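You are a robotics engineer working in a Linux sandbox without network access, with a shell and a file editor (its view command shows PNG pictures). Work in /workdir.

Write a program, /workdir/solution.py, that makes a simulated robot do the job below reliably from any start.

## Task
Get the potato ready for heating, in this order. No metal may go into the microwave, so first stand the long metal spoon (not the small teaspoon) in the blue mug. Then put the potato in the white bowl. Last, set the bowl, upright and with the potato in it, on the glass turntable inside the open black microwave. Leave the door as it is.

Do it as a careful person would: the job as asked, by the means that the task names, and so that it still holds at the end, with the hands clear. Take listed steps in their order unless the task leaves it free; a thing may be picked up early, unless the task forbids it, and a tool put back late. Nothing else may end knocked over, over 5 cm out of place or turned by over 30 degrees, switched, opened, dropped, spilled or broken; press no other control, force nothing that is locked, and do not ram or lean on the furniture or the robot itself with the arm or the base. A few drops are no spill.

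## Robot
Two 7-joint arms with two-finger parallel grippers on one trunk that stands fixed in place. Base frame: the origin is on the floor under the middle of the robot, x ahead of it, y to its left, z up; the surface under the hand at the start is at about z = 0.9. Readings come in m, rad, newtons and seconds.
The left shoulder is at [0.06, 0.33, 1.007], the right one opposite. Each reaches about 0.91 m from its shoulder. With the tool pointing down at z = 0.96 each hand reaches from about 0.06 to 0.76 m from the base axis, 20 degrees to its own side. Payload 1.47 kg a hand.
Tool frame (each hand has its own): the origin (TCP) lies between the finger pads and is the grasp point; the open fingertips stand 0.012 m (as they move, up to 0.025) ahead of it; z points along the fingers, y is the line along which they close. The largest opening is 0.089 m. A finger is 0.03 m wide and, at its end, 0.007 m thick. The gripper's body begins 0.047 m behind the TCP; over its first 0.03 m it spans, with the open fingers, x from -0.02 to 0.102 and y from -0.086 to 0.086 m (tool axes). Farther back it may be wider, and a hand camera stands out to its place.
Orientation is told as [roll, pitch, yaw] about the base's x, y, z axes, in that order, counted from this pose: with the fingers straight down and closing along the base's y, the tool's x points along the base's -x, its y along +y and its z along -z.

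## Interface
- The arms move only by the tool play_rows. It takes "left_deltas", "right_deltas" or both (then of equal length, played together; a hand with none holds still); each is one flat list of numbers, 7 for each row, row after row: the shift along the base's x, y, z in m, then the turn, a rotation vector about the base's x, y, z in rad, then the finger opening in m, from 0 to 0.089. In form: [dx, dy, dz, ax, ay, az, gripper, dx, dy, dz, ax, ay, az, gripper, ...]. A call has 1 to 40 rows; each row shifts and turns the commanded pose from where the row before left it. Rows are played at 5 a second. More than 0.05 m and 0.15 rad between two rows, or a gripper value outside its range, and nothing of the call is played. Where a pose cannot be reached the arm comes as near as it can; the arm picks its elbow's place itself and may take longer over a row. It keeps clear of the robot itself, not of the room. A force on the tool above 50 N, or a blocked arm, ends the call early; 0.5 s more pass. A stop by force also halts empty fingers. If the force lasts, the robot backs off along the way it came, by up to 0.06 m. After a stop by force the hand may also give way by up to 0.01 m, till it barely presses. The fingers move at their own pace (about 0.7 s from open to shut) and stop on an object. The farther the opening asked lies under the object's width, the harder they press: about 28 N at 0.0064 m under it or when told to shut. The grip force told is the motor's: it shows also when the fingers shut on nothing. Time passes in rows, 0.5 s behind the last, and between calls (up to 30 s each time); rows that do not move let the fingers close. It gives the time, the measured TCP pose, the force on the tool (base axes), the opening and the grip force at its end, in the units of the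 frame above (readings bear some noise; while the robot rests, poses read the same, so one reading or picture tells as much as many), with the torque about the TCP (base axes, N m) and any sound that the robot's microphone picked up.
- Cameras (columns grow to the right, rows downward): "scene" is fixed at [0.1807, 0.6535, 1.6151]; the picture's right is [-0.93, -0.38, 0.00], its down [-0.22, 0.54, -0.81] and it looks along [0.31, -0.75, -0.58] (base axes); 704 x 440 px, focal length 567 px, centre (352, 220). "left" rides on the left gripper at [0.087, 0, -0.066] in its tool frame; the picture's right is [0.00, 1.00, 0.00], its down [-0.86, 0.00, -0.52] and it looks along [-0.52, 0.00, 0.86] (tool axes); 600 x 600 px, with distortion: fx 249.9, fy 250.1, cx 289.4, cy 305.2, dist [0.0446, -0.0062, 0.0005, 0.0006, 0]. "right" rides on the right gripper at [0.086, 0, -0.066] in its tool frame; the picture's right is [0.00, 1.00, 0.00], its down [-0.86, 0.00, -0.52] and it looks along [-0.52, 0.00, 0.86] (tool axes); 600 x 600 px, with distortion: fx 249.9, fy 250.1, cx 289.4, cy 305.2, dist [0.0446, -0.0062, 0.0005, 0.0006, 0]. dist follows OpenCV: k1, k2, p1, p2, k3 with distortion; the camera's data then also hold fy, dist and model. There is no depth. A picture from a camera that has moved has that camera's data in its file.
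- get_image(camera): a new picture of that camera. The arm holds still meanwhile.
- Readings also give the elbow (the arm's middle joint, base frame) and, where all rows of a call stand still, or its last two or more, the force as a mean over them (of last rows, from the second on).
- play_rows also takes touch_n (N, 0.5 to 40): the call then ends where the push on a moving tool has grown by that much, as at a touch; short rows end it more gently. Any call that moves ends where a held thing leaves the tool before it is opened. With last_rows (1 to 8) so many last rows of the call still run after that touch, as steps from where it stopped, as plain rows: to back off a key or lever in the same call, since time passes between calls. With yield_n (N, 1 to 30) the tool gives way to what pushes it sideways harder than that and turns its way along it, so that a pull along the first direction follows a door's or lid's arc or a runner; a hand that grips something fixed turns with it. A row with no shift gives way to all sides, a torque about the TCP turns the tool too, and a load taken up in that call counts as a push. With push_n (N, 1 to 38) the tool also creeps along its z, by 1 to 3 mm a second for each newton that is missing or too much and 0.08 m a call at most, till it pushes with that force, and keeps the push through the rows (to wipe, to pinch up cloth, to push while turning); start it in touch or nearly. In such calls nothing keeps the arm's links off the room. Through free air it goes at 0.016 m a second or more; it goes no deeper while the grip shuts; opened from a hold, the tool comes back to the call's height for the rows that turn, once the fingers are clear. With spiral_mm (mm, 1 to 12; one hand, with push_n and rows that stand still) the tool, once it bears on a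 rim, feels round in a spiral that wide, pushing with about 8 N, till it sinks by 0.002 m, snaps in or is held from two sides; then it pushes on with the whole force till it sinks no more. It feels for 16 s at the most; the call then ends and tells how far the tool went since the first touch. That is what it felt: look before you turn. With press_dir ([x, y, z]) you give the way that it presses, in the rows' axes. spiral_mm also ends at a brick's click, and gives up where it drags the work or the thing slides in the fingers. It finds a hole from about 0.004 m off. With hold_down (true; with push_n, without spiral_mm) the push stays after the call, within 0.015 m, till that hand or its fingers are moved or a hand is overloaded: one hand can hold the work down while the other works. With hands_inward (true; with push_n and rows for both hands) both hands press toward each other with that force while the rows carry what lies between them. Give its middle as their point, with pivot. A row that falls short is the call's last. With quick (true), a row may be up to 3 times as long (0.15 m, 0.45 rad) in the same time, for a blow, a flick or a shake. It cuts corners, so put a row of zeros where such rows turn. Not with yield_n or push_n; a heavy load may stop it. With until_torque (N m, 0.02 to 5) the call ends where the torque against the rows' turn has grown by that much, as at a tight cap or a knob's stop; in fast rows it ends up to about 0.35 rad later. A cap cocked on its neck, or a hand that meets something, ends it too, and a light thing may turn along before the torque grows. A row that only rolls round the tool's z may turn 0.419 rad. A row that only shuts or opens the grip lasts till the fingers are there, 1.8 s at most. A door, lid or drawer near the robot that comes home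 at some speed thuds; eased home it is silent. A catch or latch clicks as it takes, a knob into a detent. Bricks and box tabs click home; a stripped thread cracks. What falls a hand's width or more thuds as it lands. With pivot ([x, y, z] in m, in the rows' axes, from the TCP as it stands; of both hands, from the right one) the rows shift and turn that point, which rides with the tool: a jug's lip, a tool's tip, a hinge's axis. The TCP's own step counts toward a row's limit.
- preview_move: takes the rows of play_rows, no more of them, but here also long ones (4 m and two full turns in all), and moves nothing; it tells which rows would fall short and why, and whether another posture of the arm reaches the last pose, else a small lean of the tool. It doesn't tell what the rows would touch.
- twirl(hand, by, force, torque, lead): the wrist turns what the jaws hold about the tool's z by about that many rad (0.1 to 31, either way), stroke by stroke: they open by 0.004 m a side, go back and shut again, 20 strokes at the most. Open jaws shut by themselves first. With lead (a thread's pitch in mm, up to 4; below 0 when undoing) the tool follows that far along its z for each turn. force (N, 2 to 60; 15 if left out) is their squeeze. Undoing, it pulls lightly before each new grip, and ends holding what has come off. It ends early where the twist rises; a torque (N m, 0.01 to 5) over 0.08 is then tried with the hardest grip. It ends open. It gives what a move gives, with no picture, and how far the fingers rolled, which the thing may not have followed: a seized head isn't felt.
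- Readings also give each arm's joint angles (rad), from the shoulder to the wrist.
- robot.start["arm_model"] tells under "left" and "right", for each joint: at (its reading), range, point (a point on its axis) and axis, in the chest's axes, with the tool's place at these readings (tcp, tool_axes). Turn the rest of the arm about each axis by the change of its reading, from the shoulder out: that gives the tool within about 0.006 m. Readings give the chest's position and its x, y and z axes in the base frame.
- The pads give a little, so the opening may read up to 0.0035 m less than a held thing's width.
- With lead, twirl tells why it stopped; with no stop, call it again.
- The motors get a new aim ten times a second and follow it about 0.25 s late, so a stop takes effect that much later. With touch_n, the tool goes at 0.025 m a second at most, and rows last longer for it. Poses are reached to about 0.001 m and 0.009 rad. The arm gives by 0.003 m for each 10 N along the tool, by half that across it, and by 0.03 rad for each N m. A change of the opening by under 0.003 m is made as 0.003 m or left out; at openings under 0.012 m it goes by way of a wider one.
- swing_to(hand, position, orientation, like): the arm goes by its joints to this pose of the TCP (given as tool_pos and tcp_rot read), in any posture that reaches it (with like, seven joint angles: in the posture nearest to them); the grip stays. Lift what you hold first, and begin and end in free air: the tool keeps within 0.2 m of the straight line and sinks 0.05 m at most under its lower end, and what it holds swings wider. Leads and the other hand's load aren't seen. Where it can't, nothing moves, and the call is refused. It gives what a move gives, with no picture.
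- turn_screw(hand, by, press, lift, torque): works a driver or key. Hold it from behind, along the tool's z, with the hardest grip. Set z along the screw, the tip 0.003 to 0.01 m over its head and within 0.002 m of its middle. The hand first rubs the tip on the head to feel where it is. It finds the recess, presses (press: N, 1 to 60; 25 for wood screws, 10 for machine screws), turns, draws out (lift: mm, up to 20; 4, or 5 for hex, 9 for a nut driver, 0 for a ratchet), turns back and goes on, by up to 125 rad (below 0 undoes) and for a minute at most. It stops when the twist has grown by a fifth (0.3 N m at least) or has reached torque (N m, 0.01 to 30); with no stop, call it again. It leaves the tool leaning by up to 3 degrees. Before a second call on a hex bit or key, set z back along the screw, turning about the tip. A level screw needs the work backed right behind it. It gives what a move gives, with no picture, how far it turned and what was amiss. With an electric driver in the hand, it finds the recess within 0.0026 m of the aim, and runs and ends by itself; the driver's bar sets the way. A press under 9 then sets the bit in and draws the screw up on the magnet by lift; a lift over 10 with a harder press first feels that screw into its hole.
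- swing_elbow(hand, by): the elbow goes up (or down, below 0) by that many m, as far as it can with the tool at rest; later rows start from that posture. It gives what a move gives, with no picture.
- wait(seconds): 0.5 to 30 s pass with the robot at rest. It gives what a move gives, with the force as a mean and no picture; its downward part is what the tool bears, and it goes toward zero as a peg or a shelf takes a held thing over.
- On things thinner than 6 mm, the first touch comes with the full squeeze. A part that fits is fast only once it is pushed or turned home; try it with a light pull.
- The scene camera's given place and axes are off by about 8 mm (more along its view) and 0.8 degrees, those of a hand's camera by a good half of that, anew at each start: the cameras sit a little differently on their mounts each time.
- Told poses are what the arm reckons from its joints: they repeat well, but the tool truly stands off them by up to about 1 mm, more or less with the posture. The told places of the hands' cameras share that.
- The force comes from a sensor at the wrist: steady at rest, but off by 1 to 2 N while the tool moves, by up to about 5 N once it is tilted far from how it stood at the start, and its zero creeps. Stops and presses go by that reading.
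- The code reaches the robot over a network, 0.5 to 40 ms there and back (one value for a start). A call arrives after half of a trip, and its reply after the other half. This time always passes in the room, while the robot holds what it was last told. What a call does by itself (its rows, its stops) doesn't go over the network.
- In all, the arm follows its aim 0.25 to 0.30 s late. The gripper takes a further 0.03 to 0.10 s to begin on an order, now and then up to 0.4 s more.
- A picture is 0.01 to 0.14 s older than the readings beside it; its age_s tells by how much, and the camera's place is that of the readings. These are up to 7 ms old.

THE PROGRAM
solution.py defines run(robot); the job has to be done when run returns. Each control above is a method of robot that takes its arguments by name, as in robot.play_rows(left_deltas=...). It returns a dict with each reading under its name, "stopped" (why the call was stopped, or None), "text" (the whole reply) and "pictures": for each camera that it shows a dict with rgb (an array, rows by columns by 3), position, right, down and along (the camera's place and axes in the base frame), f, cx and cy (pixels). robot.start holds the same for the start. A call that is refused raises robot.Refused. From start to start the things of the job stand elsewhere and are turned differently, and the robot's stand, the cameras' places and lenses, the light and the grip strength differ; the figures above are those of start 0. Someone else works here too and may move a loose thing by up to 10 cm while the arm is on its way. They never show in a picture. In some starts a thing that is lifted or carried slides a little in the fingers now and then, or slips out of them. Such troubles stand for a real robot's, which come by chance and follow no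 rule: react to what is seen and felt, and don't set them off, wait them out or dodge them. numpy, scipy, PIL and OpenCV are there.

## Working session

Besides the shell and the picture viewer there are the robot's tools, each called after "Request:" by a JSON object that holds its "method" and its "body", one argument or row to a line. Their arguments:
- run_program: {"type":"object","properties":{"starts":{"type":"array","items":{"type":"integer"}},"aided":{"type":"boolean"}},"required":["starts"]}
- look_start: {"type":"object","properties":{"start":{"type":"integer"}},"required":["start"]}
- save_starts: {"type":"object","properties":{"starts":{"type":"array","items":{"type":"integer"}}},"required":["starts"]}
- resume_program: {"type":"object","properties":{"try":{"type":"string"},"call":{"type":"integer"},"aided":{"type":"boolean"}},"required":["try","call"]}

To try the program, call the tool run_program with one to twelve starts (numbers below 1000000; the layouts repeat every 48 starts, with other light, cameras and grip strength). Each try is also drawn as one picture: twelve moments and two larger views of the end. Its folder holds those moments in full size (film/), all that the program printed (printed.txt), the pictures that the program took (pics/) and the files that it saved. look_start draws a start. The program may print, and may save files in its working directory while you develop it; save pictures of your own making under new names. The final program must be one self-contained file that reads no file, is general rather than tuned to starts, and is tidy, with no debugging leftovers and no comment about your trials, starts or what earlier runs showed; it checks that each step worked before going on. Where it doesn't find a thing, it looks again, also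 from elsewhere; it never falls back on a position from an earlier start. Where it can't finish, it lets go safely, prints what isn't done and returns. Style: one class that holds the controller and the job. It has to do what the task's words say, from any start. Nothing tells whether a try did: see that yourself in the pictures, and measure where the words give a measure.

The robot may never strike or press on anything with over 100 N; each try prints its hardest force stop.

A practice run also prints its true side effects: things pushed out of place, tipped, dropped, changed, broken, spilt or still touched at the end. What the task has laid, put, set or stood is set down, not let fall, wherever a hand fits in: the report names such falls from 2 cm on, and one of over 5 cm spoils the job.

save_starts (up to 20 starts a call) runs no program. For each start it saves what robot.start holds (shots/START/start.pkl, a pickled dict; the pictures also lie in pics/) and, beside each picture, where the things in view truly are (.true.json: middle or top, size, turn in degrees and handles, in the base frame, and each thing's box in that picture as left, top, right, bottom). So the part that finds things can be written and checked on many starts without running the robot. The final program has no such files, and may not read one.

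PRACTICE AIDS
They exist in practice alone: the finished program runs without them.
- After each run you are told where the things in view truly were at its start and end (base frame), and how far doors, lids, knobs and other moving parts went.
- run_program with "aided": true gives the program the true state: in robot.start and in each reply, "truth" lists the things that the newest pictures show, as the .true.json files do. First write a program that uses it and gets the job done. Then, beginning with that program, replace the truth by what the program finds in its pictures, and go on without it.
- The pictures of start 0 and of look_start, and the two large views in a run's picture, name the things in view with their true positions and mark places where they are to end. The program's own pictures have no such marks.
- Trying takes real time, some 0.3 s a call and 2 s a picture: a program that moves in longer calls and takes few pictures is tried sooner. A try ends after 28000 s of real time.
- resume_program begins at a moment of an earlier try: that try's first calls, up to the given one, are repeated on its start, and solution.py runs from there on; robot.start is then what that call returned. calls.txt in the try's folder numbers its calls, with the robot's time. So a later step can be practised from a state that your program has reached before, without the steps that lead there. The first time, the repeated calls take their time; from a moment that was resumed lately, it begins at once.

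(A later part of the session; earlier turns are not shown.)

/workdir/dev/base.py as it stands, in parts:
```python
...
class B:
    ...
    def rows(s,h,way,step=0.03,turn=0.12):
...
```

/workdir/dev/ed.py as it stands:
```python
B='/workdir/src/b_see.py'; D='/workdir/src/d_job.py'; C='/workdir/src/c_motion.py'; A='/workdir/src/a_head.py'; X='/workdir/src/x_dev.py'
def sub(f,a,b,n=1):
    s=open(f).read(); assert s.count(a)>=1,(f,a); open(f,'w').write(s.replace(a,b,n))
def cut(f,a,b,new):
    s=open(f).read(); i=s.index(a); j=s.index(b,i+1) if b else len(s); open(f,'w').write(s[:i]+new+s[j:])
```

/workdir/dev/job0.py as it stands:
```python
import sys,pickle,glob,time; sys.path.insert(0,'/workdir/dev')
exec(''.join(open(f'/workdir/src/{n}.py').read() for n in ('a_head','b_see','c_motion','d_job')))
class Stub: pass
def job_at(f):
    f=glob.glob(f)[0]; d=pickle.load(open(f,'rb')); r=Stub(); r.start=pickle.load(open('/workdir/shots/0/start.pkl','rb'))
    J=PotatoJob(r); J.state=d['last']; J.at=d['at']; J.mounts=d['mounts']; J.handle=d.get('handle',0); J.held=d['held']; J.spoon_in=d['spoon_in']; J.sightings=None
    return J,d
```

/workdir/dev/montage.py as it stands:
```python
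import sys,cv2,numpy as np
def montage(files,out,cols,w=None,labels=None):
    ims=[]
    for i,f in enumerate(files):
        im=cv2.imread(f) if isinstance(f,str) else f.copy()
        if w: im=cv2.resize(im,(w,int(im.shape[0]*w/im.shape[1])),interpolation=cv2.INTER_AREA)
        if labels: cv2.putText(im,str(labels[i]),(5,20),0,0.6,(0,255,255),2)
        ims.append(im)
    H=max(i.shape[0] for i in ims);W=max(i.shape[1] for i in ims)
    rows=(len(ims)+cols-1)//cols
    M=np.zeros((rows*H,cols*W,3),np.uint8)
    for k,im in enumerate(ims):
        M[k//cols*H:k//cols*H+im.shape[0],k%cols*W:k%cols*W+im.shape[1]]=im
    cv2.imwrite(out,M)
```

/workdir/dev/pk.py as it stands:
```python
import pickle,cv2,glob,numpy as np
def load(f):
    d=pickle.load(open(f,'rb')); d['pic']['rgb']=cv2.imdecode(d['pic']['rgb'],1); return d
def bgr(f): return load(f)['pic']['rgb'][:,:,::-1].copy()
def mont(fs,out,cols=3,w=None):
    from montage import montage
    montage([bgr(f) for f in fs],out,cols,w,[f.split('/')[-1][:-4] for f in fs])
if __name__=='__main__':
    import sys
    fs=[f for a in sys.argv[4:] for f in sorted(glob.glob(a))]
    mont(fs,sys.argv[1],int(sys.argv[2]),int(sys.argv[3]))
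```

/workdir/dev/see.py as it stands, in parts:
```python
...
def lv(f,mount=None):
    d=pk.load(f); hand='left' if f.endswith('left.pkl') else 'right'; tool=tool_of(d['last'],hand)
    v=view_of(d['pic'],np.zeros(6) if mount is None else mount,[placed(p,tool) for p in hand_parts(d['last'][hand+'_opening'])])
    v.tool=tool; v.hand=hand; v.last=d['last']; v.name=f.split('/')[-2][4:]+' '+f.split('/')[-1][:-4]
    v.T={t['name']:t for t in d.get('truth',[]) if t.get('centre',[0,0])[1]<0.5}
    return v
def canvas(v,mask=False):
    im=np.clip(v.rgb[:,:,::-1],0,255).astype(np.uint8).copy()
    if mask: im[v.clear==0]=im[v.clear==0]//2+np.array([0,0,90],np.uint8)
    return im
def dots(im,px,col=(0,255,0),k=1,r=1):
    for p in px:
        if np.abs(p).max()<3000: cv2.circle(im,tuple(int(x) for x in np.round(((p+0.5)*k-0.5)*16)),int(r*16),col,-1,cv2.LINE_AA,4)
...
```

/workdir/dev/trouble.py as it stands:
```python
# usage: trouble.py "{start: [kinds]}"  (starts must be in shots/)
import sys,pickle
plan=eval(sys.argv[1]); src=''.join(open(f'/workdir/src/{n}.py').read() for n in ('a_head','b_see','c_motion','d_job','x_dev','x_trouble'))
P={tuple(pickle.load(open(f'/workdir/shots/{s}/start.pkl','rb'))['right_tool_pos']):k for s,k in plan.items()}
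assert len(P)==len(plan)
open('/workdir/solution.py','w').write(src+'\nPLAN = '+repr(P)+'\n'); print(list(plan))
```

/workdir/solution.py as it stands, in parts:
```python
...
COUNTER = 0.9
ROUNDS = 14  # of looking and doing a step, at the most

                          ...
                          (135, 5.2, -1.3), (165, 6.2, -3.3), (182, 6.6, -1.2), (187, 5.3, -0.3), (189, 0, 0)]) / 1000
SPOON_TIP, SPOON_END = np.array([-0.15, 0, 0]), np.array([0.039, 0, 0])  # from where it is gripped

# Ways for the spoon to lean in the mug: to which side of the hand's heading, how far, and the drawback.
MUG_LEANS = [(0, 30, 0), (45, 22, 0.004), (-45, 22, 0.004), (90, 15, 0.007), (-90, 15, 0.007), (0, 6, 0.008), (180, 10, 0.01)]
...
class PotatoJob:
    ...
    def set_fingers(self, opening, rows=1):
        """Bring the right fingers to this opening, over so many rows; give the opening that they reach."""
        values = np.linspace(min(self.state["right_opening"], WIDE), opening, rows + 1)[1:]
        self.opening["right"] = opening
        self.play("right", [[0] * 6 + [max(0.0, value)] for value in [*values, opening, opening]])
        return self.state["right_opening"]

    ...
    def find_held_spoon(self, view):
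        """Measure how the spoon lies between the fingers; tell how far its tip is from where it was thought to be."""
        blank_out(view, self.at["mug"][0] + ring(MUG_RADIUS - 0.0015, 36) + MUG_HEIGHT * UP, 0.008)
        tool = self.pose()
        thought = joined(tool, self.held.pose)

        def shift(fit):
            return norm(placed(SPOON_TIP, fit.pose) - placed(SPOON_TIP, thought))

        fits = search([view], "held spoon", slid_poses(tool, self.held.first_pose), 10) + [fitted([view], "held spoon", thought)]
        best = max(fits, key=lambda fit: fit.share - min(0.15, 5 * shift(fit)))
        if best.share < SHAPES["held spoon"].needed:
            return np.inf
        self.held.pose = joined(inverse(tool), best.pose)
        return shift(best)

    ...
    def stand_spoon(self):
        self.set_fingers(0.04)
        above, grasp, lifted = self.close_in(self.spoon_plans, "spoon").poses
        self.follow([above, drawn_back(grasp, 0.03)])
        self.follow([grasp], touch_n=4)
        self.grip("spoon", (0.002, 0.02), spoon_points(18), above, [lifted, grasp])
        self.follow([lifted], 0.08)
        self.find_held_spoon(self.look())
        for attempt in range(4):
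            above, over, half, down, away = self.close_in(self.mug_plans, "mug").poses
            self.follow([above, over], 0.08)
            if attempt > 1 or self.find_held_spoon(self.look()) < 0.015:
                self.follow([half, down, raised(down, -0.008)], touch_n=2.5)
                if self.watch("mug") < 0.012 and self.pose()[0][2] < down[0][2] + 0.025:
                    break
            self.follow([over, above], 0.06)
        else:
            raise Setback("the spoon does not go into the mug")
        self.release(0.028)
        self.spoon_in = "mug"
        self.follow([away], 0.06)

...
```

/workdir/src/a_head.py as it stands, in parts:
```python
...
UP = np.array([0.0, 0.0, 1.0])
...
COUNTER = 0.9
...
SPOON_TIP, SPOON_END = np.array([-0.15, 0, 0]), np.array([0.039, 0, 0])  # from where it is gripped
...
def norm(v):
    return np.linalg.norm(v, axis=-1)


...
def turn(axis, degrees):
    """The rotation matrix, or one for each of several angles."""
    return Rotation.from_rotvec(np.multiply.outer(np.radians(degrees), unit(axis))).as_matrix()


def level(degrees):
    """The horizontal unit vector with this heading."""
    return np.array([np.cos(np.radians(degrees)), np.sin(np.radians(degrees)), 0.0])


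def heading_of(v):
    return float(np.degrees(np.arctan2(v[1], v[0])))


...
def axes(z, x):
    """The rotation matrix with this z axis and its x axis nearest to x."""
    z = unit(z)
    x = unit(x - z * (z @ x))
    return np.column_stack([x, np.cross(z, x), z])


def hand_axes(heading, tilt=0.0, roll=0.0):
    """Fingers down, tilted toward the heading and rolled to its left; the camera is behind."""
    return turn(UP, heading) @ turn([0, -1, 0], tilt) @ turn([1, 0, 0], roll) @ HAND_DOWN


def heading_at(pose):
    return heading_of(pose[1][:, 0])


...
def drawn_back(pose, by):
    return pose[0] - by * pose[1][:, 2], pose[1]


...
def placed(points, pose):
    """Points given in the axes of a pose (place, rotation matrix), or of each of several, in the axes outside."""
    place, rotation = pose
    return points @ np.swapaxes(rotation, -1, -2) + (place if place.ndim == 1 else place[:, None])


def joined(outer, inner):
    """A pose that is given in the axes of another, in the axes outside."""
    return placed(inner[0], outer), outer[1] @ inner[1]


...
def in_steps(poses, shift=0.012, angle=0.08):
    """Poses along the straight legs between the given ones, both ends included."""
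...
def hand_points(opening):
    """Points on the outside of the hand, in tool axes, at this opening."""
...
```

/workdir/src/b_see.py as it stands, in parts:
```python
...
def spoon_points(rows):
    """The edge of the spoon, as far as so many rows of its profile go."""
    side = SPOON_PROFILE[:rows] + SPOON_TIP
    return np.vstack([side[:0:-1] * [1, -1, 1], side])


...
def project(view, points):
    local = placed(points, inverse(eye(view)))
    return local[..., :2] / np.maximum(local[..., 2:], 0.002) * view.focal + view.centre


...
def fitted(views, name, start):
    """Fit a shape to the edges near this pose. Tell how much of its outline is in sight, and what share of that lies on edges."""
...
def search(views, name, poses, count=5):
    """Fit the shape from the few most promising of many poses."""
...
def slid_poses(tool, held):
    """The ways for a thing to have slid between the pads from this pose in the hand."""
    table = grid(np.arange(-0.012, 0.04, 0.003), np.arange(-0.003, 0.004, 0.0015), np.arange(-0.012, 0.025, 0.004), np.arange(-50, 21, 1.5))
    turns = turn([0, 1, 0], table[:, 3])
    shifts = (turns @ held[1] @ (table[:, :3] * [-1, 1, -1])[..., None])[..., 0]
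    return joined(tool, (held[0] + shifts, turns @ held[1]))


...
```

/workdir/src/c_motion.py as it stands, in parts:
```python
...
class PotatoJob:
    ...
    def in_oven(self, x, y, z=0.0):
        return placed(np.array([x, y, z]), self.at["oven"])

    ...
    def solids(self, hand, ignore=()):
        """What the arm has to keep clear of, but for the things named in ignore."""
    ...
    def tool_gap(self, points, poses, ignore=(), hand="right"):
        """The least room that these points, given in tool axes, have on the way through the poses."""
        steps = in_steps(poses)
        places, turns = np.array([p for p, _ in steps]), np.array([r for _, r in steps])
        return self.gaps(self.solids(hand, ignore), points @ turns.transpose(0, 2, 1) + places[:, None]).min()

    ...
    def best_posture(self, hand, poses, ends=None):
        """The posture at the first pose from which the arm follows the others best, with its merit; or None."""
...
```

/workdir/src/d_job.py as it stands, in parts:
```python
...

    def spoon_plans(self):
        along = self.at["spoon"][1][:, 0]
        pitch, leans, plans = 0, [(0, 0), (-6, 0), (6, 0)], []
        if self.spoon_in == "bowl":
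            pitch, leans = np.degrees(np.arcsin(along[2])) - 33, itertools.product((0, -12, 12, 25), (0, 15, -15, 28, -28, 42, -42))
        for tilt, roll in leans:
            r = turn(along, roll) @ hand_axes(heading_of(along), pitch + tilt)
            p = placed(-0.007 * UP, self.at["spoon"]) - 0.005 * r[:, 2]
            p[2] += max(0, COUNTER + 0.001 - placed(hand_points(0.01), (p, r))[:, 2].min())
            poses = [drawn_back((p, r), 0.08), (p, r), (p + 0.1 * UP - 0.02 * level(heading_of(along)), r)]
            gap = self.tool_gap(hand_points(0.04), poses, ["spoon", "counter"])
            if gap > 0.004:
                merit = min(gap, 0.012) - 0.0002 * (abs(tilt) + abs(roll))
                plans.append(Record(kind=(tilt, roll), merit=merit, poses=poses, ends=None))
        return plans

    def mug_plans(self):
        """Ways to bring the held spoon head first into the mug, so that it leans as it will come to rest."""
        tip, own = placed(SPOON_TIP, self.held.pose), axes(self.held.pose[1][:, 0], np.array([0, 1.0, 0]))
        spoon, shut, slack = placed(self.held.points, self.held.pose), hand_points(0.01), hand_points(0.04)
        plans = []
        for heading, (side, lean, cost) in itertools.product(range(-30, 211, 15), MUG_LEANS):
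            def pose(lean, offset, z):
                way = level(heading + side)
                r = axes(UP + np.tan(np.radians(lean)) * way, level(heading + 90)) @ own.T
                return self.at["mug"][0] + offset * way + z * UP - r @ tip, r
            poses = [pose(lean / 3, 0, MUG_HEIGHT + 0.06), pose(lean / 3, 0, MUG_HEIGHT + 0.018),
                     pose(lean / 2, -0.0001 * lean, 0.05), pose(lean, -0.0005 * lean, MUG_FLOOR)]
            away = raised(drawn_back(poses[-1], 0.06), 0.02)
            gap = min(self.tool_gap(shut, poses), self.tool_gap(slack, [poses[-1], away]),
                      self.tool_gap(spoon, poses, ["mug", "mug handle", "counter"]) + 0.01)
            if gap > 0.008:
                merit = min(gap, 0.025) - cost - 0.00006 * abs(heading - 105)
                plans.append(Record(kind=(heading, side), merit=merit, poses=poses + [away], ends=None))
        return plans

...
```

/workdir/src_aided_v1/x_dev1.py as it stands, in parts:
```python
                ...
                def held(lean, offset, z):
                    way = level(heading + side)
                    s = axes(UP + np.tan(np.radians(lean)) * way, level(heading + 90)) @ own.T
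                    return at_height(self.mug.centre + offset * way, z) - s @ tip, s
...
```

```bash
cd /workdir/dev && cat > t_d2.py <<'E'
from job0 import *
def why(J):
    real=J.tool_gap; rows=[]
    def spy(points,poses,ignore=(),hand='right'):
        S=J.solids(hand,ignore); st=in_steps(poses); P=points@np.array([r for _,r in st]).transpose(0,2,1)+np.array([p for p,_ in st])[:,None]
        g={n:s(P).min() for n,s in S.items()}; k=min(g,key=g.get); D=S[k](P); i=np.unravel_index(D.argmin(),D.shape)
        rows.append((round(g[k]*1000),k,int(i[0]),len(st),points[i[1]].round(3).tolist())); return g[k]
    J.tool_gap=spy; J.spoon_plans(); return sorted(rows)[::-1][:4]
for run,p,b in (('025_start11557','p06',(-0.475,0.036)),('020_start2044','p06',(-0.471,0.059)),('019_start23','p06',(-0.326,0.07)),('020_start1027','p06',(-0.428,0.088))):
    J,d=job_at(f'/workdir/runs/{run}/{p}_*'); shift=J.in_oven(*b,COUNTER)-J.at['bowl'][0]
    for m in ('bowl','spoon'): J.at[m]=J.at[m][0]+shift,J.at[m][1]
    print(run,why(J))
for run in ('027_start31','027_start34'):
    f=sorted(glob.glob(f'/workdir/runs/{run}/p*survey_left.pkl'))[-1]; J,d=job_at(f); print(J.spoon_in,J.at['spoon'][0],heading_at(J.at['spoon']),why(J))
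E
python3 t_d2.py; cd ..; for s in 31 33; do grep 'spoon\|STEP\|SETBACK\|INJECT\|STOP\|plan' runs/027_start$s/log.txt | cut -c1-150 | sed -n '12,46p'; echo; done
```

```text
025_start11557 [(-10, 'mug handle', 8, 17, [-0.016, 0.027, 0.024]), (-10, 'mug handle', 7, 17, [-0.016, 0.027, 0.024]), (-10, 'mug handle', 7, 17, [-0.016, 0.02, 0.024]), (-10, 'mug handle', 7, 17, [-0.016, 0.02, 0.024])]
020_start2044 [(-4, 'mug', 7, 17, [-0.016, 0.027, 0.024]), (-5, 'mug', 7, 17, [-0.016, 0.02, 0.024]), (-6, 'mug', 7, 17, [-0.016, 0.027, 0.024]), (-8, 'mug', 7, 17, [-0.016, 0.027, 0.024])]
019_start23 [(4, 'door', 7, 17, [-0.016, -0.027, 0.024]), (2, 'door', 7, 17, [-0.016, -0.027, 0.024]), (1, 'door', 7, 17, [-0.016, -0.027, 0.024]), (-1, 'door', 7, 17, [-0.016, -0.027, 0.024])]
020_start1027 [(1, 'latch', 7, 17, [-0.048, -0.016, -0.08]), (1, 'door', 7, 17, [-0.016, -0.027, 0.024]), (-2, 'latch', 7, 17, [-0.048, -0.016, -0.09]), (-2, 'door', 7, 17, [-0.016, -0.027, 0.024])]
counter [0.41438019 0.10762083 0.90904184] 74.44983090347687 [(-8, 'latch', 16, 17, [0.0, -0.068, -0.045]), (-8, 'latch', 15, 17, [-0.008, -0.068, -0.045]), (-8, 'latch', 10, 17, [0.008, -0.068, -0.045])]
counter [0.46281925 0.09095711 0.90888814] 89.29543789432913 [(-21, 'door', 16, 17, [-0.022, -0.045, -0.09]), (-21, 'door', 7, 17, [0.01, -0.06, -0.038]), (-21, 'door', 3, 17, [-0.016, -0.048, -0.102])]
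  55.2 INJECT drop at [0.4154, -0.0226, 1.1455]
  61.7 SETBACK the spoon has slipped out of the fingers p=[0.4151, -0.0227, 1.1464] F=[0.1, -0.1, 0.1] o=0.0
  61.7 STEP take_stock
  66.5    TRUTH spoon [0.405 0.058 0.909] -81.0 0
  66.5   find spoon False 0.00/0.00 other 0.15/0.94 
  66.5   find spoon True 0.55/2.00 other 0.36/1.16 e=4
  66.5 STEP stand_spoon
 103.8 plan 2 ((-6, 0), 0.0068) cpu 0.4
 103.8   find spoon True 0.56/0.97 other 0.44/0.83 e=1
 109.0 grip spoon p=[0.3943, 0.1121, 0.9271] F=[0.1, 0.2, 0.1] o=0.0396
 116.2 SETBACK the fingers have missed the spoon p=[0.3928, 0.1203, 1.007] F=[0.2, 0.2, 0.1] o=0.0304
 116.2 STEP take_stock
 121.8   find spoon False 0.00/0.00 other 0.15/0.97 
 121.8   find spoon True 0.58/2.00 other 0.33/1.83 e=2
 121.8 STEP stand_spoon
 143.1 plan 3 ((-6, 0), 0.0097) cpu 0.2
 143.1   find spoon True 0.51/1.00 other 0.38/1.00 e=3
 148.5 grip spoon p=[0.3991, 0.1125, 0.9268] F=[0.4, 0.3, -0.1] o=0.04
 150.1 gripped spoon p=[0.3991, 0.1126, 0.9268] F=[0.3, 0.2, 0.1] o=0.0113
 151.9 STOP stopped in row 7 (right hand): the held thing left the tool; [] p=[0.4014, 0.0939, 1.0257] F=[0.4, 0.0, -0.1] o=0.0
 151.9 SETBACK the spoon has slipped out of the fingers p=[0.4014, 0.0939, 1.0257] F=[0.4, 0.0, -0.1] o=0.0
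 151.9 STEP take_stock
 161.2    TRUTH spoon [0.4   0.05  0.909] -107.0 4
 161.2   find spoon False 0.00/0.00 other 0.13/0.95 
 161.2   find spoon True 0.52/2.00 other 0.50/2.00 e=4
 161.2 STEP stand_spoon
 179.1 plan 0 None cpu 0.0
 179.1 SETBACK there is no free way to the spoon p=[0.3122, -0.1351, 1.2699] F=[0.1, -0.1, 0.2] o=0.0396
 179.1 STEP take_stock
 181.5   find spoon False 0.00/0.00 other 0.13/1.00 
 181.5   find spoon True 0.56/2.00 other 0.54/1.95 e=3
 181.5 STEP stand_spoon
 200.2 plan 0 None cpu 0.0
 200.2 SETBACK there is no free way to the spoon p=[0.3113, -0.1353, 1.2699] F=[0.1, -0.1, 0.3] o=0.0396
 200.2 STEP take_stock

  53.5 INJECT drop at [0.3643, 0.0105, 1.157]
  60.5 SETBACK the spoon has slipped out of the fingers p=[0.3641, 0.0104, 1.157] F=[0.1, 0.2, -0.1] o=0.0
  60.5 STEP take_stock
  65.5    TRUTH spoon [0.348 0.091 0.909] -79.0 4
  65.5   find spoon False 0.00/0.00 other 0.18/1.00 
  65.5   find spoon True 0.59/1.94 other 0.41/1.81 e=1
  65.5 STEP stand_spoon
  91.1 plan 3 ((0, 0), 0.012) cpu 0.2
  91.1   find spoon True 0.59/0.88 other 0.48/1.00 e=2
  96.4 grip spoon p=[0.3354, 0.146, 0.9259] F=[-0.2, 0.4, 0.0] o=0.0398
  98.0 gripped spoon p=[0.3358, 0.1461, 0.9259] F=[-0.1, 0.3, 0.1] o=0.0121
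  99.9 look p13 standspoon right
  99.9    TRUTH spoon [0.35  0.071 1.009] -78.0 2
 105.4 plan 44 ((150, 45), 0.0083) cpu 0.8
 105.4    TRUTH spoon [0.277 0.018 1.149] 73.0 95
 109.3 look p16 standspoon right
 109.3    TRUTH spoon [0.276 0.019 1.104] 62.0 93
 119.0 STOP stopped in row 2 (right hand): the held thing left the tool; ['heard: thud'] p=[0.2976, 0.0284, 1.2673] F=[-0.2, 0.2, -0.1] o=0.0
 119.0 SETBACK the spoon has slipped out of the fingers p=[0.2976, 0.0284, 1.2673] F=[-0.2, 0.2, -0.1] o=0.0
 119.0 STEP take_stock
 124.2    TRUTH spoon [0.28  0.027 0.984] -52.0 56
 124.2   find spoon False 0.00/0.00 other 0.18/1.00 
 124.2 STEP fill_bowl
 129.1 plan 250 ((0, 0, 0, 0), 0.02) cpu 0.2
 141.4 plan 12 ((180, 0), 0.0187) cpu 0.2
 146.7 STOP stopped in row 4 (right hand): the force on the tool changed [] p=[0.4787, -0.121, 0.9458] F=[0.1, 0.2, -1.8] o=0.0659
 151.9 STEP take_stock
 156.9   find spoon False 0.00/0.00 other 0.15/0.80 
 156.9 STEP load_oven
 165.7 plan 34 ((-1, 45, 0.025), 0.02) cpu 0.4
 191.1 STOP stopped in row 9 (right hand): the force on the tool changed [] p=[0.741, -0.2764, 1.0216] F=[-0.1, -0.1, -4.3] o=0.0144
 200.6 STEP take_stock
 209.8 STEP centre_bowl
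 224.2 STEP take_stock
```

```bash
cd /workdir && python3 - <<'E'
import sys; sys.path.insert(0,'dev')
from ed import *
s=open(D if D.startswith('/') else 'src/'+D).read()
i=s.index('    def spoon_plans'); j=s.index('    def mug_plans')
new='''    def spoon_plans(self):
        """Ways to grip the spoon's handle: near its end if that is in the air, else where it arches over the counter."""
        along, plans = self.at["spoon"][1][:, 0], []
        if self.spoon_in == "bowl":
            place, pitch = [0, 0, -0.007], np.degrees(np.arcsin(along[2])) - 33
            ways = itertools.product([0], (0, -12, 12), (0, 15, -15, 28, -28))
        else:
            place, pitch = [-0.032, 0, 0], 0
            ways = itertools.product((180, 0), (0, -10, 10), [0])
        for flip, tilt, roll in ways:
            r = turn(along, roll) @ hand_axes(heading_of(along) + flip, pitch + tilt)
            p = placed(np.array(place), self.at["spoon"]) - 0.005 * r[:, 2]
            p[2] += max(0, COUNTER + 0.001 - placed(hand_points(0.01), (p, r))[:, 2].min())
            poses = [drawn_back((p, r), 0.08), (p, r), (p + 0.1 * UP - 0.02 * level(heading_of(along)), r)]
            gap = self.tool_gap(hand_points(0.04), poses, ["spoon", "counter"])
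            if gap > 0.004:
                merit = min(gap, 0.012) - 0.0002 * (abs(tilt) + abs(roll)) + 0.00003 * flip
                plans.append(Record(kind=(flip, tilt, roll), merit=merit, poses=poses, ends=None))
        return plans

'''
open(D if D.startswith('/') else 'src/'+D,'w').write(s[:i]+new+s[j:])
sub(D,'''        tip, own = placed(SPOON_TIP, self.held.pose), axes(self.held.pose[1][:, 0], np.array([0, 1.0, 0]))
''','''        tip, along = placed(SPOON_TIP, self.held.pose), self.held.pose[1][:, 0]
        own = axes(along, np.array([0, -np.sign(along[0]), 0]))
''')
E
python3 dev/trouble.py "{31:[('drop','spoon',0.2)], 33:[('drop','spoon',0.22)], 34:[('drop','spoon',0.19)], 38:[('drop','spoon',0.19)]}"
```

```text
[31, 33, 34, 38]
```

Request:
{"method": "run_program", "body": {
  "starts": [31,33,34,38],
  "aided": true
}}

```text
start 31: the program ran to its end; ended at 463 s after 139 calls; force stops 0; side effects: dessert spoon was dropped, not set down; picture: runs/028_start31/film.png
truly, at the start (base frame, m): spoon middle [0.525, -0.064, 0.959], turned -81.0 degrees; mug middle [0.303, -0.037, 0.947], turned 173.0 degrees; potato middle [0.418, -0.368, 0.926], turned -5.0 degrees; cereal bowl middle [0.53, -0.12, 0.934], turned -90.0 degrees; microwave cavity top [0.923, -0.28, 0.965], turned -106.0 degrees; microwave door middle [0.661, 0.012, 1.042], turned to 100.0 degrees (shut 0.0, open 100.0)
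truly, at the end (base frame, m): spoon middle [0.399, 0.058, 0.909], turned -78.0 degrees; mug middle [0.303, -0.037, 0.947], turned 173.0 degrees; potato middle [0.418, -0.368, 0.926], turned -5.0 degrees; cereal bowl middle [0.53, -0.12, 0.934], turned -90.0 degrees; microwave door middle [0.661, 0.012, 1.042], turned to 100.0 degrees (shut 0.0, open 100.0); top drawer middle [0.492, 0.317, 0.779], slid to 0.0 (shut 0.0, open 0.475); bun top middle [0.651, 0.3, 0.95]; beef patty middle [0.651, 0.297, 0.928]; bun base middle [0.649, 0.3, 0.914]; burger plate middle [0.65, 0.3, 0.91], turned -90.0 degrees
truly, parts that move: microwave door turns from 0 (shut) to 100 (open) degrees: 100 at the start, 100 to 100 on the way, 100 at the end; thaw by time key slides from 0 (shut) to 1 (open) mm: -0 at the start, -0 to -0 on the way, -0 at the end; popcorn key slides from 0 (shut) to 1 (open) mm: -0 at the start, -0 to -0 on the way, -0 at the end; mixed vegetables key slides from 0 (shut) to 1 (open) mm: -0 at the start, -0 to -0 on the way, -0 at the end; thaw by weight key slides from 0 (shut) to 1 (open) mm: -0 at the start, -0 to -0 on the way, -0 at the end; baked potato key slides from 0 (shut) to 1 (open) mm: -0 at the start, -0 to -0 on the way, -0 at the end; ten min key slides from 0 (shut) to 1 (open) mm: -0 at the start, -0 to -0 on the way, -0 at the end; hot drink key slides from 0 (shut) to 1 (open) mm: -0 at the start, -0 to -0 on the way, -0 at the end
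TROUBLE [('drop', 'spoon', 0.2)]
Setback stand_spoon the spoon has slipped out of the fingers
Setback stand_spoon there is no free way to the spoon
Setback stand_spoon there is no free way to the spoon
Setback stand_spoon there is no free way to the spoon
Setback stand_spoon there is no free way to the spoon
Setback stand_spoon there is no free way to the spoon
Setback stand_spoon there is no free way to the spoon
Setback stand_spoon there is no free way to the spoon
Setback stand_spoon there is no free way to the spoon
Setback stand_spoon there is no free way to the spoon
Setback stand_spoon there is no free way to the spoon
Setback stand_spoon there is no free way to the spoon
Setback stand_spoon there is no free way to the spoon
Setback stand_spoon there is no free way to the spoon
Not done: the spoon is not in the mug; the potato is not in the bowl; the bowl is not in the microwave; the bowl is not on the turntable's middle

start 33: the program ran to its end; ended at 1238 s after 251 calls; force stops 0; side effects: dessert spoon was dropped, not set down; picture: runs/028_start33/film.png
truly, at the start (base frame, m): spoon middle [0.475, -0.064, 0.959], turned -81.0 degrees; mug middle [0.306, -0.008, 0.947], turned -81.0 degrees; potato middle [0.227, -0.321, 0.926], turned 92.0 degrees; cereal bowl middle [0.48, -0.12, 0.934], turned -90.0 degrees; microwave cavity top [0.873, -0.28, 0.965], turned -106.0 degrees; microwave door middle [0.611, 0.012, 1.042], turned to 100.0 degrees (shut 0.0, open 100.0); thaw by time key middle [0.652, -0.444, 1.101], slid to -0.0 (shut 0.0, open 0.001)
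truly, at the end (base frame, m): spoon middle [0.356, 0.037, 0.99], turned -165.0 degrees; mug middle [0.301, -0.009, 0.947], turned -80.0 degrees; potato middle [0.227, -0.321, 0.926], turned 92.0 degrees; cereal bowl middle [0.48, -0.12, 0.934], turned -90.0 degrees; microwave cavity top [0.873, -0.28, 0.965], turned -106.0 degrees
truly, parts that move: microwave door turns from 0 (shut) to 100 (open) degrees: 100 at the start, 100 to 100 on the way, 100 at the end; thaw by time key slides from 0 (shut) to 1 (open) mm: -0 at the start, -0 to -0 on the way, -0 at the end; popcorn key slides from 0 (shut) to 1 (open) mm: -0 at the start, -0 to -0 on the way, -0 at the end; thaw by weight key slides from 0 (shut) to 1 (open) mm: -0 at the start, -0 to -0 on the way, -0 at the end; baked potato key slides from 0 (shut) to 1 (open) mm: -0 at the start, -0 to -0 on the way, -0 at the end; mixed vegetables key slides from 0 (shut) to 1 (open) mm: -0 at the start, -0 to -0 on the way, -0 at the end; hot drink key slides from 0 (shut) to 1 (open) mm: -0 at the start, -0 to -0 on the way, -0 at the end; ten min key slides from 0 (shut) to 1 (open) mm: -0 at the start, -0 to -0 on the way, -0 at the end
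TROUBLE [('drop', 'spoon', 0.22)]
Setback stand_spoon the spoon has slipped out of the fingers
Setback stand_spoon the spoon has slipped out of the fingers
Setback stand_spoon there is no free way to the mug
Setback set_back the spoon has slipped out of the fingers
Setback take_stock not to be found: the spoon
Setback take_stock not to be found: the spoon
Setback take_stock not to be found: the spoon
Setback take_stock not to be found: the spoon
Setback take_stock not to be found: the spoon
Setback take_stock not to be found: the spoon
Setback take_stock not to be found: the spoon
Setback take_stock not to be found: the spoon
Setback take_stock not to be found: the spoon
Setback take_stock not to be found: the spoon
Setback take_stock not to be found: the spoon
Not done: the spoon is not in the mug; the potato is not in the bowl; the bowl is not in the microwave; the bowl is not on the turntable's middle

start 34: the program ran to its end; ended at 384 s after 101 calls; force stops 0; side effects: none; picture: runs/028_start34/film.png
truly, at the start (base frame, m): spoon middle [0.525, -0.064, 0.959], turned -81.0 degrees; mug middle [0.333, 0.068, 0.947], turned 118.0 degrees; potato middle [0.338, -0.083, 0.926], turned 109.0 degrees; cereal bowl middle [0.53, -0.12, 0.934], turned -90.0 degrees; microwave cavity top [0.923, -0.28, 0.965], turned -106.0 degrees; microwave door middle [0.661, 0.012, 1.042], turned to 100.0 degrees (shut 0.0, open 100.0)
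truly, at the end (base frame, m): spoon middle [0.44, 0.049, 0.909], turned -95.0 degrees; mug middle [0.333, 0.068, 0.947], turned 118.0 degrees; potato middle [0.338, -0.083, 0.926], turned 109.0 degrees; cereal bowl middle [0.53, -0.12, 0.934], turned -90.0 degrees; microwave cavity top [0.923, -0.28, 0.965], turned -106.0 degrees; microwave door middle [0.661, 0.012, 1.042], turned to 100.0 degrees (shut 0.0, open 100.0)
truly, parts that move: microwave door turns from 0 (shut) to 100 (open) degrees: 100 at the start, 100 to 100 on the way, 100 at the end; thaw by time key slides from 0 (shut) to 1 (open) mm: -0 at the start, -0 to -0 on the way, -0 at the end; popcorn key slides from 0 (shut) to 1 (open) mm: -0 at the start, -0 to -0 on the way, -0 at the end; mixed vegetables key slides from 0 (shut) to 1 (open) mm: -0 at the start, -0 to -0 on the way, -0 at the end; thaw by weight key slides from 0 (shut) to 1 (open) mm: -0 at the start, -0 to -0 on the way, -0 at the end; baked potato key slides from 0 (shut) to 1 (open) mm: -0 at the start, -0 to -0 on the way, -0 at the end; ten min key slides from 0 (shut) to 1 (open) mm: -0 at the start, -0 to -0 on the way, -0 at the end; hot drink key slides from 0 (shut) to 1 (open) mm: -0 at the start, -0 to -0 on the way, -0 at the end
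TROUBLE [('drop', 'spoon', 0.19)]
Setback stand_spoon the spoon has slipped out of the fingers
Setback stand_spoon there is no free way to the spoon
Setback stand_spoon there is no free way to the spoon
Setback stand_spoon there is no free way to the spoon
Setback stand_spoon there is no free way to the spoon
Setback stand_spoon there is no free way to the spoon
Setback stand_spoon there is no free way to the spoon
Setback stand_spoon there is no free way to the spoon
Setback stand_spoon there is no free way to the spoon
Setback stand_spoon there is no free way to the spoon
Setback stand_spoon there is no free way to the spoon
Setback stand_spoon there is no free way to the spoon
Setback stand_spoon there is no free way to the spoon
Setback stand_spoon there is no free way to the spoon
Not done: the spoon is not in the mug; the potato is not in the bowl; the bowl is not in the microwave; the bowl is not on the turntable's middle

start 38: the program ran to its end; ended at 1659 s after 355 calls; force stops 0; side effects: dessert spoon was dropped, not set down; picture: runs/028_start38/film.png
truly, at the start (base frame, m): spoon middle [0.525, -0.014, 0.959], turned -81.0 degrees; mug middle [0.428, 0.087, 0.947], turned 75.0 degrees; potato middle [0.33, -0.273, 0.926], turned 71.0 degrees; cereal bowl middle [0.53, -0.07, 0.934], turned -90.0 degrees; microwave cavity top [0.923, -0.23, 0.965], turned -106.0 degrees; microwave door middle [0.661, 0.062, 1.042], turned to 100.0 degrees (shut 0.0, open 100.0); thaw by time key middle [0.702, -0.394, 1.101], slid to -0.0 (shut 0.0, open 0.001); thaw by weight key middle [0.693, -0.424, 1.101], slid to -0.0 (shut 0.0, open 0.001); popcorn key middle [0.704, -0.389, 1.081], slid to -0.0 (shut 0.0, open 0.001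); baked potato key middle [0.698, -0.409, 1.081], slid to -0.0 (shut 0.0, open 0.001); mixed vegetables key middle [0.704, -0.389, 1.065], slid to -0.0 (shut 0.0, open 0.001); pizza key middle [0.692, -0.429, 1.081], slid to -0.0 (shut 0.0, open 0.001)
truly, at the end (base frame, m): spoon middle [0.466, 0.072, 0.909], turned -105.0 degrees; mug middle [0.427, 0.087, 0.947], turned 75.0 degrees; potato middle [0.33, -0.273, 0.926], turned 71.0 degrees; cereal bowl middle [0.53, -0.07, 0.934], turned -90.0 degrees; top drawer middle [0.492, 0.367, 0.779], slid to 0.0 (shut 0.0, open 0.475); microwave door middle [0.661, 0.062, 1.042], turned to 100.0 degrees (shut 0.0, open 100.0)
truly, parts that move: microwave door turns from 0 (shut) to 100 (open) degrees: 100 at the start, 100 to 100 on the way, 100 at the end; thaw by time key slides from 0 (shut) to 1 (open) mm: -0 at the start, -0 to -0 on the way, -0 at the end; thaw by weight key slides from 0 (shut) to 1 (open) mm: -0 at the start, -0 to -0 on the way, -0 at the end; popcorn key slides from 0 (shut) to 1 (open) mm: -0 at the start, -0 to -0 on the way, -0 at the end; baked potato key slides from 0 (shut) to 1 (open) mm: -0 at the start, -0 to -0 on the way, -0 at the end; mixed vegetables key slides from 0 (shut) to 1 (open) mm: -0 at the start, -0 to -0 on the way, -0 at the end; pizza key slides from 0 (shut) to 1 (open) mm: -0 at the start, -0 to -0 on the way, -0 at the end; hot drink key slides from 0 (shut) to 1 (open) mm: -0 at the start, -0 to -0 on the way, -0 at the end
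TROUBLE [('drop', 'spoon', 0.19)]
Setback stand_spoon the spoon has slipped out of the fingers
Setback stand_spoon there is no free way to the spoon
Setback stand_spoon the spoon is no longer where it was
Setback stand_spoon there is no free way to the spoon
Setback stand_spoon there is no free way to the spoon
Setback stand_spoon there is no free way to the spoon
Setback stand_spoon there is no free way to the spoon
Setback take_stock not to be found: the spoon
Setback stand_spoon there is no free way to the spoon
Setback stand_spoon there is no free way to the spoon
Setback stand_spoon the spoon is no longer where it was
Setback stand_spoon there is no free way to the spoon
Setback take_stock not to be found: the spoon
Setback stand_spoon the spoon is no longer where it was
Not done: the spoon is not in the mug; the potato is not in the bowl; the bowl is not in the microwave; the bowl is not on the turntable's middle
```

```bash
cd /workdir/dev && cat > t_d3.py <<'E'
from job0 import *
def why(J):
    rows=[]
    def spy(points,poses,ignore=(),hand='right'):
        S=J.solids(hand,ignore); st=in_steps(poses); P=points@np.array([r for _,r in st]).transpose(0,2,1)+np.array([p for p,_ in st])[:,None]
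        g={n:s(P).min() for n,s in S.items()}; k=min(g,key=g.get); D=S[k](P); i=np.unravel_index(D.argmin(),D.shape)
        rows.append((round(g[k]*1000),k,int(i[0]),len(st),points[i[1]].round(3).tolist())); return g[k]
    J.tool_gap=spy; pl=J.spoon_plans(); del J.tool_gap
    return rows,[(p.kind,J.best_posture('right',p.poses) is not None) for p in pl]
for run in ('028_start31','028_start34','028_start38'):
    f=sorted(glob.glob(f'/workdir/runs/{run}/p*survey_left.pkl'))[3]; J,d=job_at(f); print(J.spoon_in,J.at['spoon'][0],heading_at(J.at['spoon']),*why(J),sep='\n')
E
python3 t_d3.py; cd ..; for s in 31 33; do grep 'spoon\|STEP\|SETBACK\|INJECT\|STOP\|plan\|held' runs/028_start$s/log.txt | cut -c1-150 | sed -n "14,$((s==31?30:62))p"; echo; done
```

```text
counter
[0.39626532 0.11439941 0.90915047]
97.27223209335715
[(-3, 'latch', 15, 17, [0.0, 0.068, -0.045]), (-3, 'latch', 2, 17, [0.0, 0.068, -0.045]), (-3, 'latch', 16, 17, [-0.008, 0.068, -0.045]), (-3, 'latch', 15, 17, [0.0, -0.068, -0.045]), (-3, 'latch', 16, 17, [0.008, -0.068, -0.045]), (-3, 'latch', 2, 17, [0.0, -0.068, -0.045])]
[]
counter
[0.4458464  0.1066939  0.90836663]
84.25412264333441
[(-16, 'latch', 12, 17, [0.019, 0.05, -0.077]), (-16, 'latch', 7, 17, [0.019, 0.05, -0.052]), (-21, 'door', 0, 17, [0.0, 0.068, -0.045]), (-16, 'latch', 10, 17, [-0.015, -0.05, -0.064]), (-21, 'door', 0, 17, [0.0, -0.068, -0.045]), (-14, 'latch', 7, 17, [-0.018, -0.047, -0.052])]
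[]
  59.5 SETBACK the spoon has slipped out of the fingers p=[0.4165, -0.0264, 1.1493] F=[0.1, 0.1, 0.0] o=0.0
  59.5 STEP take_stock
  64.3    TRUTH spoon [0.399 0.058 0.909] -78.0 4
  64.3   find spoon False 0.00/0.00 other 0.14/1.00 
  64.3   find spoon True 0.54/2.00 other 0.34/1.84 e=1
  64.3 STEP stand_spoon
  88.7 plan 2 ((180, 10, 0), 0.0082) cpu 0.2
  88.7   find spoon True 0.68/1.00 other 0.28/1.00 e=2
  88.7 plan 0 None cpu 0.0
  88.7 SETBACK there is no free way to the spoon p=[0.3899, 0.0952, 1.0058] F=[0.3, 0.1, 0.0] o=0.0396
  88.7 STEP take_stock
 100.7   find spoon False 0.00/0.00 other 0.13/1.00 
 100.7   find spoon True 0.55/2.00 other 0.33/1.02 e=5
 100.7 STEP stand_spoon
 123.9 plan 0 None cpu 0.0
 123.9 SETBACK there is no free way to the spoon p=[0.3114, -0.135, 1.2697] F=[0.0, 0.0, 0.1] o=0.0396
 123.9 STEP take_stock

  56.3   find spoon True 0.82/1.00 other 0.57/1.00 e=3
  56.3 STEP stand_spoon
  62.6 plan 7 ((0, 0, 0), 0.012) cpu 0.4
  62.6   find spoon True 0.79/1.00 other 0.27/0.97 e=3
  67.5 grip spoon p=[0.4579, -0.0082, 0.9905] F=[-0.2, 0.1, 0.0] o=0.0402
  69.0 gripped spoon p=[0.4577, -0.0071, 0.9906] F=[0.0, 0.2, 0.1] o=0.0121
  71.0 look p12 standspoon right
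  71.0    TRUTH spoon [ 0.475 -0.08   1.061] -77.0 35
  71.0   find held 0.78 tip moved [1. 0. 3.] e=3
  71.0 INJECT drop at [0.3698, 0.0072, 1.1565]
  77.1 SETBACK the spoon has slipped out of the fingers p=[0.3697, 0.0073, 1.1566] F=[-0.2, 0.0, 0.1] o=0.0
  77.1 STEP take_stock
  81.7    TRUTH spoon [0.354 0.083 0.909] -74.0 14
  81.7   find spoon False 0.00/0.00 other 0.15/0.94 
  81.7   find spoon True 0.49/2.00 other 0.37/0.97 e=2
  81.7 STEP stand_spoon
 107.3 plan 4 ((180, 10, 0), 0.0154) cpu 0.6
 107.3   find spoon True 0.58/1.00 other 0.30/0.91 e=2
 114.0 grip spoon p=[0.3477, 0.105, 0.9281] F=[0.0, 0.1, 0.1] o=0.0402
 115.6 gripped spoon p=[0.3475, 0.1061, 0.928] F=[0.1, -0.1, 0.2] o=0.0101
 117.5 look p17 standspoon right
 117.5    TRUTH spoon [0.362 0.062 1.009] -74.0 13
 117.5   find held 0.79 tip moved [-29.   6. -24.] e=29
 122.9 plan 96 ((105, 0), 0.0245) cpu 0.3
 122.9    TRUTH spoon [0.288 0.053 1.172] -108.0 86
 122.9   find held 0.60 tip moved [ 39.   3. -34.] e=60
 122.9 plan 0 None cpu 0.0
 122.9 SETBACK there is no free way to the mug p=[0.2932, 0.0373, 1.1993] F=[0.0, 0.5, -0.4] o=0.0101
 122.9 STEP set_back
 127.9 SETBACK the spoon has slipped out of the fingers p=[0.3531, 0.071, 1.0219] F=[0.4, 0.5, 2.0] o=0.0027
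 127.9 STEP take_stock
 137.3    TRUTH spoon [0.356 0.037 0.99 ] -165.0 2
 137.3   find spoon False 0.00/0.00 other 0.18/1.00 
 137.3   find spoon False 0.00/0.00 other 0.42/1.11 
 162.5   find spoon False 0.00/0.00 other 0.18/1.00 
 162.5   find spoon False 0.00/0.00 other 0.38/2.00 
 184.4   find spoon False 0.00/0.00 other 0.13/0.92 
 184.4   find spoon False 0.00/0.00 other 0.34/2.00 
 205.3   find spoon False 0.00/0.00 other 0.16/1.00 
 205.3   find spoon False 0.00/0.00 other 0.33/2.00 
 224.6   find spoon False 0.00/0.00 other 0.14/0.67 
 224.6   find spoon False 0.00/0.00 other 0.38/2.00 
 224.6 SETBACK not to be found: the spoon p=[0.1762, -0.1079, 1.2684] F=[-0.1, -0.2, -0.1] o=0.0889
 224.6 STEP take_stock
 244.0   find spoon False 0.00/0.00 other 0.17/1.00 
 244.0   find spoon False 0.00/0.00 other 0.37/1.62 
 264.5   find spoon False 0.00/0.00 other 0.16/1.00 
 264.5   find spoon False 0.00/0.00 other 0.40/2.00 
 284.3   find spoon False 0.00/0.00 other 0.13/1.00 
Traceback (most recent call last):
  File "/workdir/dev/t_d3.py", line 11, in <module>
    f=sorted(glob.glob(f'/workdir/runs/{run}/p*survey_left.pkl'))[3]; J,d=job_at(f); print(J.spoon_in,J.at['spoon'][0],heading_at(J.at['spoon']),*why(J),sep='\n')
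                                                                                                      ~~~~^^^^^^^^^
KeyError: 'spoon'
```

```bash
cd /workdir && python3 - <<'E'
import glob,re,json,numpy as np
out=[]
for d in sorted(glob.glob('runs/0[12]*')):
    if not glob.glob(d+'/log.txt') or d<'runs/017': continue
    n=int(d.split('start')[-1]); L=open(d+'/log.txt').read()
    T={}
    for f in glob.glob(f'shots/{n%48}/pics/*.true.json'):
        j=json.load(open(f)); j=j if isinstance(j,list) else j.get('things',[])
        for t in j:
            if t['name'] in('potato','mug') : T[t['name']]=t
    r=[]
    for k in T:
        m=re.search(r'TRUTH '+k+r' \[(.*?)\]',L)
        if m: r.append(round(1000*np.linalg.norm((np.array(m.group(1).split(),float)-T[k]['centre'])[:2])))
    out.append((n,r))
print(out)
E
cat runs/025_start11557/calls.txt | sed -n '60,75p' | cut -c1-200
```

```text
[(0, [18, 0]), (10, [18, 0]), (11, [18, 0]), (13, [18, 0]), (14, [18, 0]), (2, [18, 0]), (5, [18, 0]), (7, [18, 0]), (8, [18, 0]), (16, [18, 0]), (18, [18, 0]), (19, [18, 0]), (20, [18, 0]), (21, [18, 0]), (22, [18, 0]), (23, [878, 0]), (24, [17, 0]), (25, [18, 0]), (26, [18, 0]), (1027, [18, 0]), (10500, [18, 0]), (2044, [18, 0]), (3101, [18, 0]), (4158, [18, 0]), (5215, [18, 0]), (6272, [18, 0]), (7329, [18, 0]), (8386, [18, 0]), (9443, [18, 0]), (2044, [18, 216]), (2044, [18, 380]), (2044, [18, 533]), (2044, [18, 215]), (11557, [19, 0]), (12614, [18, 4]), (13671, [18, 0]), (14728, [18, 0]), (16, [18, 0]), (2044, [18, 0]), (27, [18, 0]), (28, [18, 0]), (29, [18, 0]), (30, [18, 0]), (31, [18, 0]), (32, [18, 0]), (31, [18, 0]), (33, [18, 0]), (34, [18, 0]), (35, [18, 0]), (36, [18, 0]), (37, [18, 0]), (31, [18, 0]), (33, [18, 0]), (34, [18, 0]), (38, [18, 0])]
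60 113.1 s get_image
61 115.9 s play_rows
62 118.1 s play_rows
63 119.4 s play_rows
64 123.0 s play_rows
65 123.0 s get_image
66 123.1 s get_image
67 126.1 s play_rows
68 132.2 s play_rows
69 133.3 s swing_to
70 136.0 s play_rows
71 136.9 s swing_to
72 138.9 s play_rows
73 139.8 s swing_to
74 139.9 s get_image
75 140.0 s get_image
```

```bash
cd /workdir/dev && cat > t_hs.py <<'E'
from see import *
ims=[]
for f in sorted(glob.glob('../runs/028_start33/p1[78]_*right.pkl'))+sorted(glob.glob('../runs/027_start33/p13_*right.pkl')):
    d=pk.load(f); v=lv(f,d['mounts']['right']); h=d['held']; thought=joined(v.tool,h.first_pose)
    fits=search([v],'held spoon',slid_poses(v.tool,h.first_pose),10)+[fitted([v],'held spoon',thought)]
    print(v.name,[(round(x.share,2),round(x.seen,2)) for x in fits])
    b=max(fits,key=lambda x:x.share); im=canvas(v,True); dots(im,project(v,placed(spoon_points(18),b.pose)),(0,0,255),r=2); dots(im,project(v,placed(spoon_points(18),thought)),r=2); ims.append(im)
montage(ims,'/tmp/m.png',3,450)
S=[]
for f in sorted(glob.glob('../runs/02[05]*/p*standspoon_right.pkl')):
    d=pk.load(f); v=lv(f,d['mounts']['right']); h=d['held']
    S.append(round(fitted([v],'held spoon',joined(v.tool,h.pose)).seen,2))
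print(sorted(S))
E
python3 t_hs.py
```

```text
start33 p17_standspoon_right [(np.float64(0.77), np.float64(0.77)), (np.float64(0.31), np.float64(0.91)), (np.float64(0.39), np.float64(0.89)), (np.float64(0.79), np.float64(0.73)), (np.float64(0.68), np.float64(0.72)), (np.float64(0.37), np.float64(0.94)), (np.float64(0.3), np.float64(0.78)), (np.float64(0.56), np.float64(0.81)), (np.float64(0.32), np.float64(0.69)), (np.float64(0.36), np.float64(0.67)), (np.float64(0.5), np.float64(0.25))]
start33 p18_watch_right [(np.float64(0.41), np.float64(0.77)), (np.float64(0.47), np.float64(0.61)), (np.float64(0.55), np.float64(0.69)), (np.float64(0.34), np.float64(0.78)), (np.float64(0.42), np.float64(0.67)), (np.float64(0.21), np.float64(0.72)), (np.float64(0.36), np.float64(0.78)), (np.float64(0.28), np.float64(0.98)), (np.float64(0.44), np.float64(0.5)), (np.float64(0.39), np.float64(0.25)), (np.float64(0.26), np.float64(0.25))]
start33 p13_standspoon_right [(np.float64(0.36), np.float64(0.44)), (np.float64(0.45), np.float64(0.47)), (np.float64(0.36), np.float64(0.61)), (np.float64(0.38), np.float64(0.52)), (np.float64(0.41), np.float64(0.69)), (np.float64(0.51), np.float64(0.5)), (np.float64(0.4), np.float64(0.62)), (np.float64(0.39), np.float64(0.53)), (np.float64(0.25), np.float64(0.59)), (np.float64(0.2), np.float64(0.44)), (np.float64(0.36), np.float64(0.44))]
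[np.float64(0.56), np.float64(0.59), np.float64(0.64), np.float64(0.64), np.float64(0.67), np.float64(0.67), np.float64(0.67), np.float64(0.7), np.float64(0.7), np.float64(0.7), np.float64(0.7), np.float64(0.73), np.float64(0.73), np.float64(0.75), np.float64(0.75), np.float64(0.75), np.float64(0.75), np.float64(0.75), np.float64(0.77), np.float64(0.78), np.float64(0.78), np.float64(0.78), np.float64(0.81), np.float64(0.81), np.float64(0.81), np.float64(0.81), np.float64(0.81), np.float64(0.81), np.float64(0.84), np.float64(0.84), np.float64(0.91), np.float64(1.0)]
```

View /tmp/m.png

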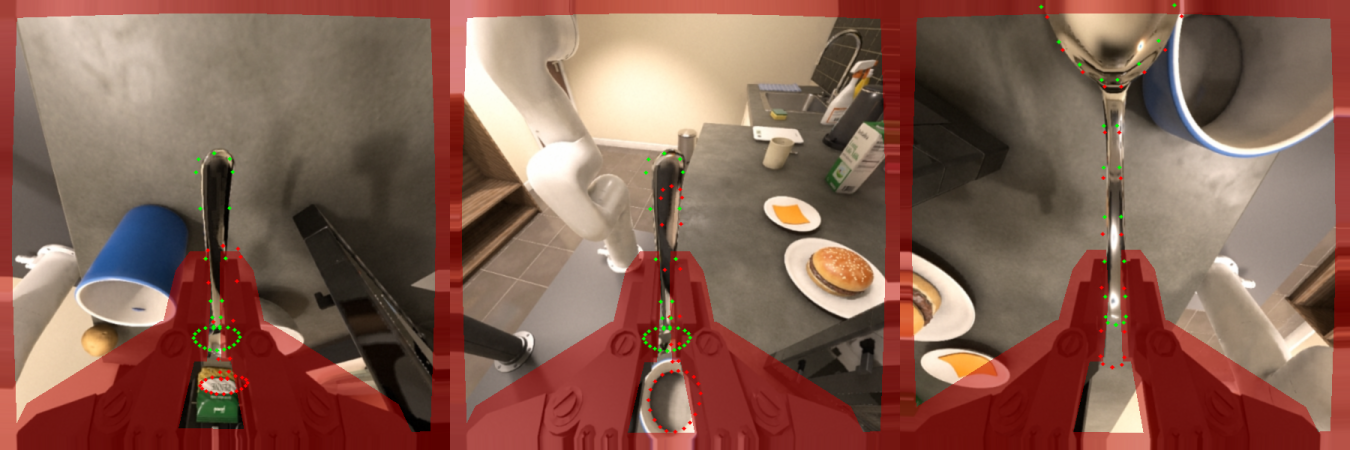

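```bash
cd /workdir && python3 - <<'E'
import sys; sys.path.insert(0,'dev')
from ed import *
sub(D,'''        fits = search([view], "held spoon", slid_poses(tool, self.held.first_pose), 10) + [fitted([view], "held spoon", thought)]
''','''        stay = fitted([view], "held spoon", thought)
        if stay.seen < 0.35:  # the fingers hide its head
            return 0.0
        fits = search([view], "held spoon", slid_poses(tool, self.held.first_pose), 10) + [stay]
''')
sub(D,'''            place, pitch = [0, 0, -0.007], np.degrees(np.arcsin(along[2])) - 33
            ways = itertools.product([0], (0, -12, 12), (0, 15, -15, 28, -28))
        else:
            place, pitch = [-0.032, 0, 0], 0
            ways = itertools.product((180, 0), (0, -10, 10), [0])
        for flip, tilt, roll in ways:
''','''            place, pitch = [0, 0, -0.007], np.degrees(np.arcsin(along[2])) - 33
            ways = itertools.product([0], (0, -12, 12), (0, 15, -15, 28, -28))
        else:
            place, pitch = [-0.034, 0, 0], 0
            ways = itertools.product((0, 180), (0, -10, 10), (0, 12, -12))
        for flip, tilt, roll in ways:
''')
sub(D,'''placed(hand_points(0.01), (p, r))[:, 2].min())''','''placed(hand_points(SPOON_OPENING), (p, r))[:, 2].min())''')
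sub(D,'''self.tool_gap(hand_points(0.04), poses, ["spoon", "counter"])''','''self.tool_gap(hand_points(SPOON_OPENING), poses, ["spoon", "counter"])''')
sub(D,''' + 0.00003 * flip''',''' - 0.00001 * flip''')
sub(D,'''        self.set_fingers(0.04)
''','''        self.set_fingers(SPOON_OPENING)
''')
sub(A,'''  # from where it is gripped
''','''  # from where it is gripped
SPOON_OPENING = 0.032  # of the fingers, as they come down on its handle
''')
E
python3 dev/trouble.py "{31:[('drop','spoon',0.2)], 33:[('drop','spoon',0.22)], 39:[('drop','spoon',0.2)], 40:[('drop','spoon',0.2)]}"; sed -i 's/^ROUNDS = 14/ROUNDS = 8/' solution.py
```

```text
[31, 33, 39, 40]
```

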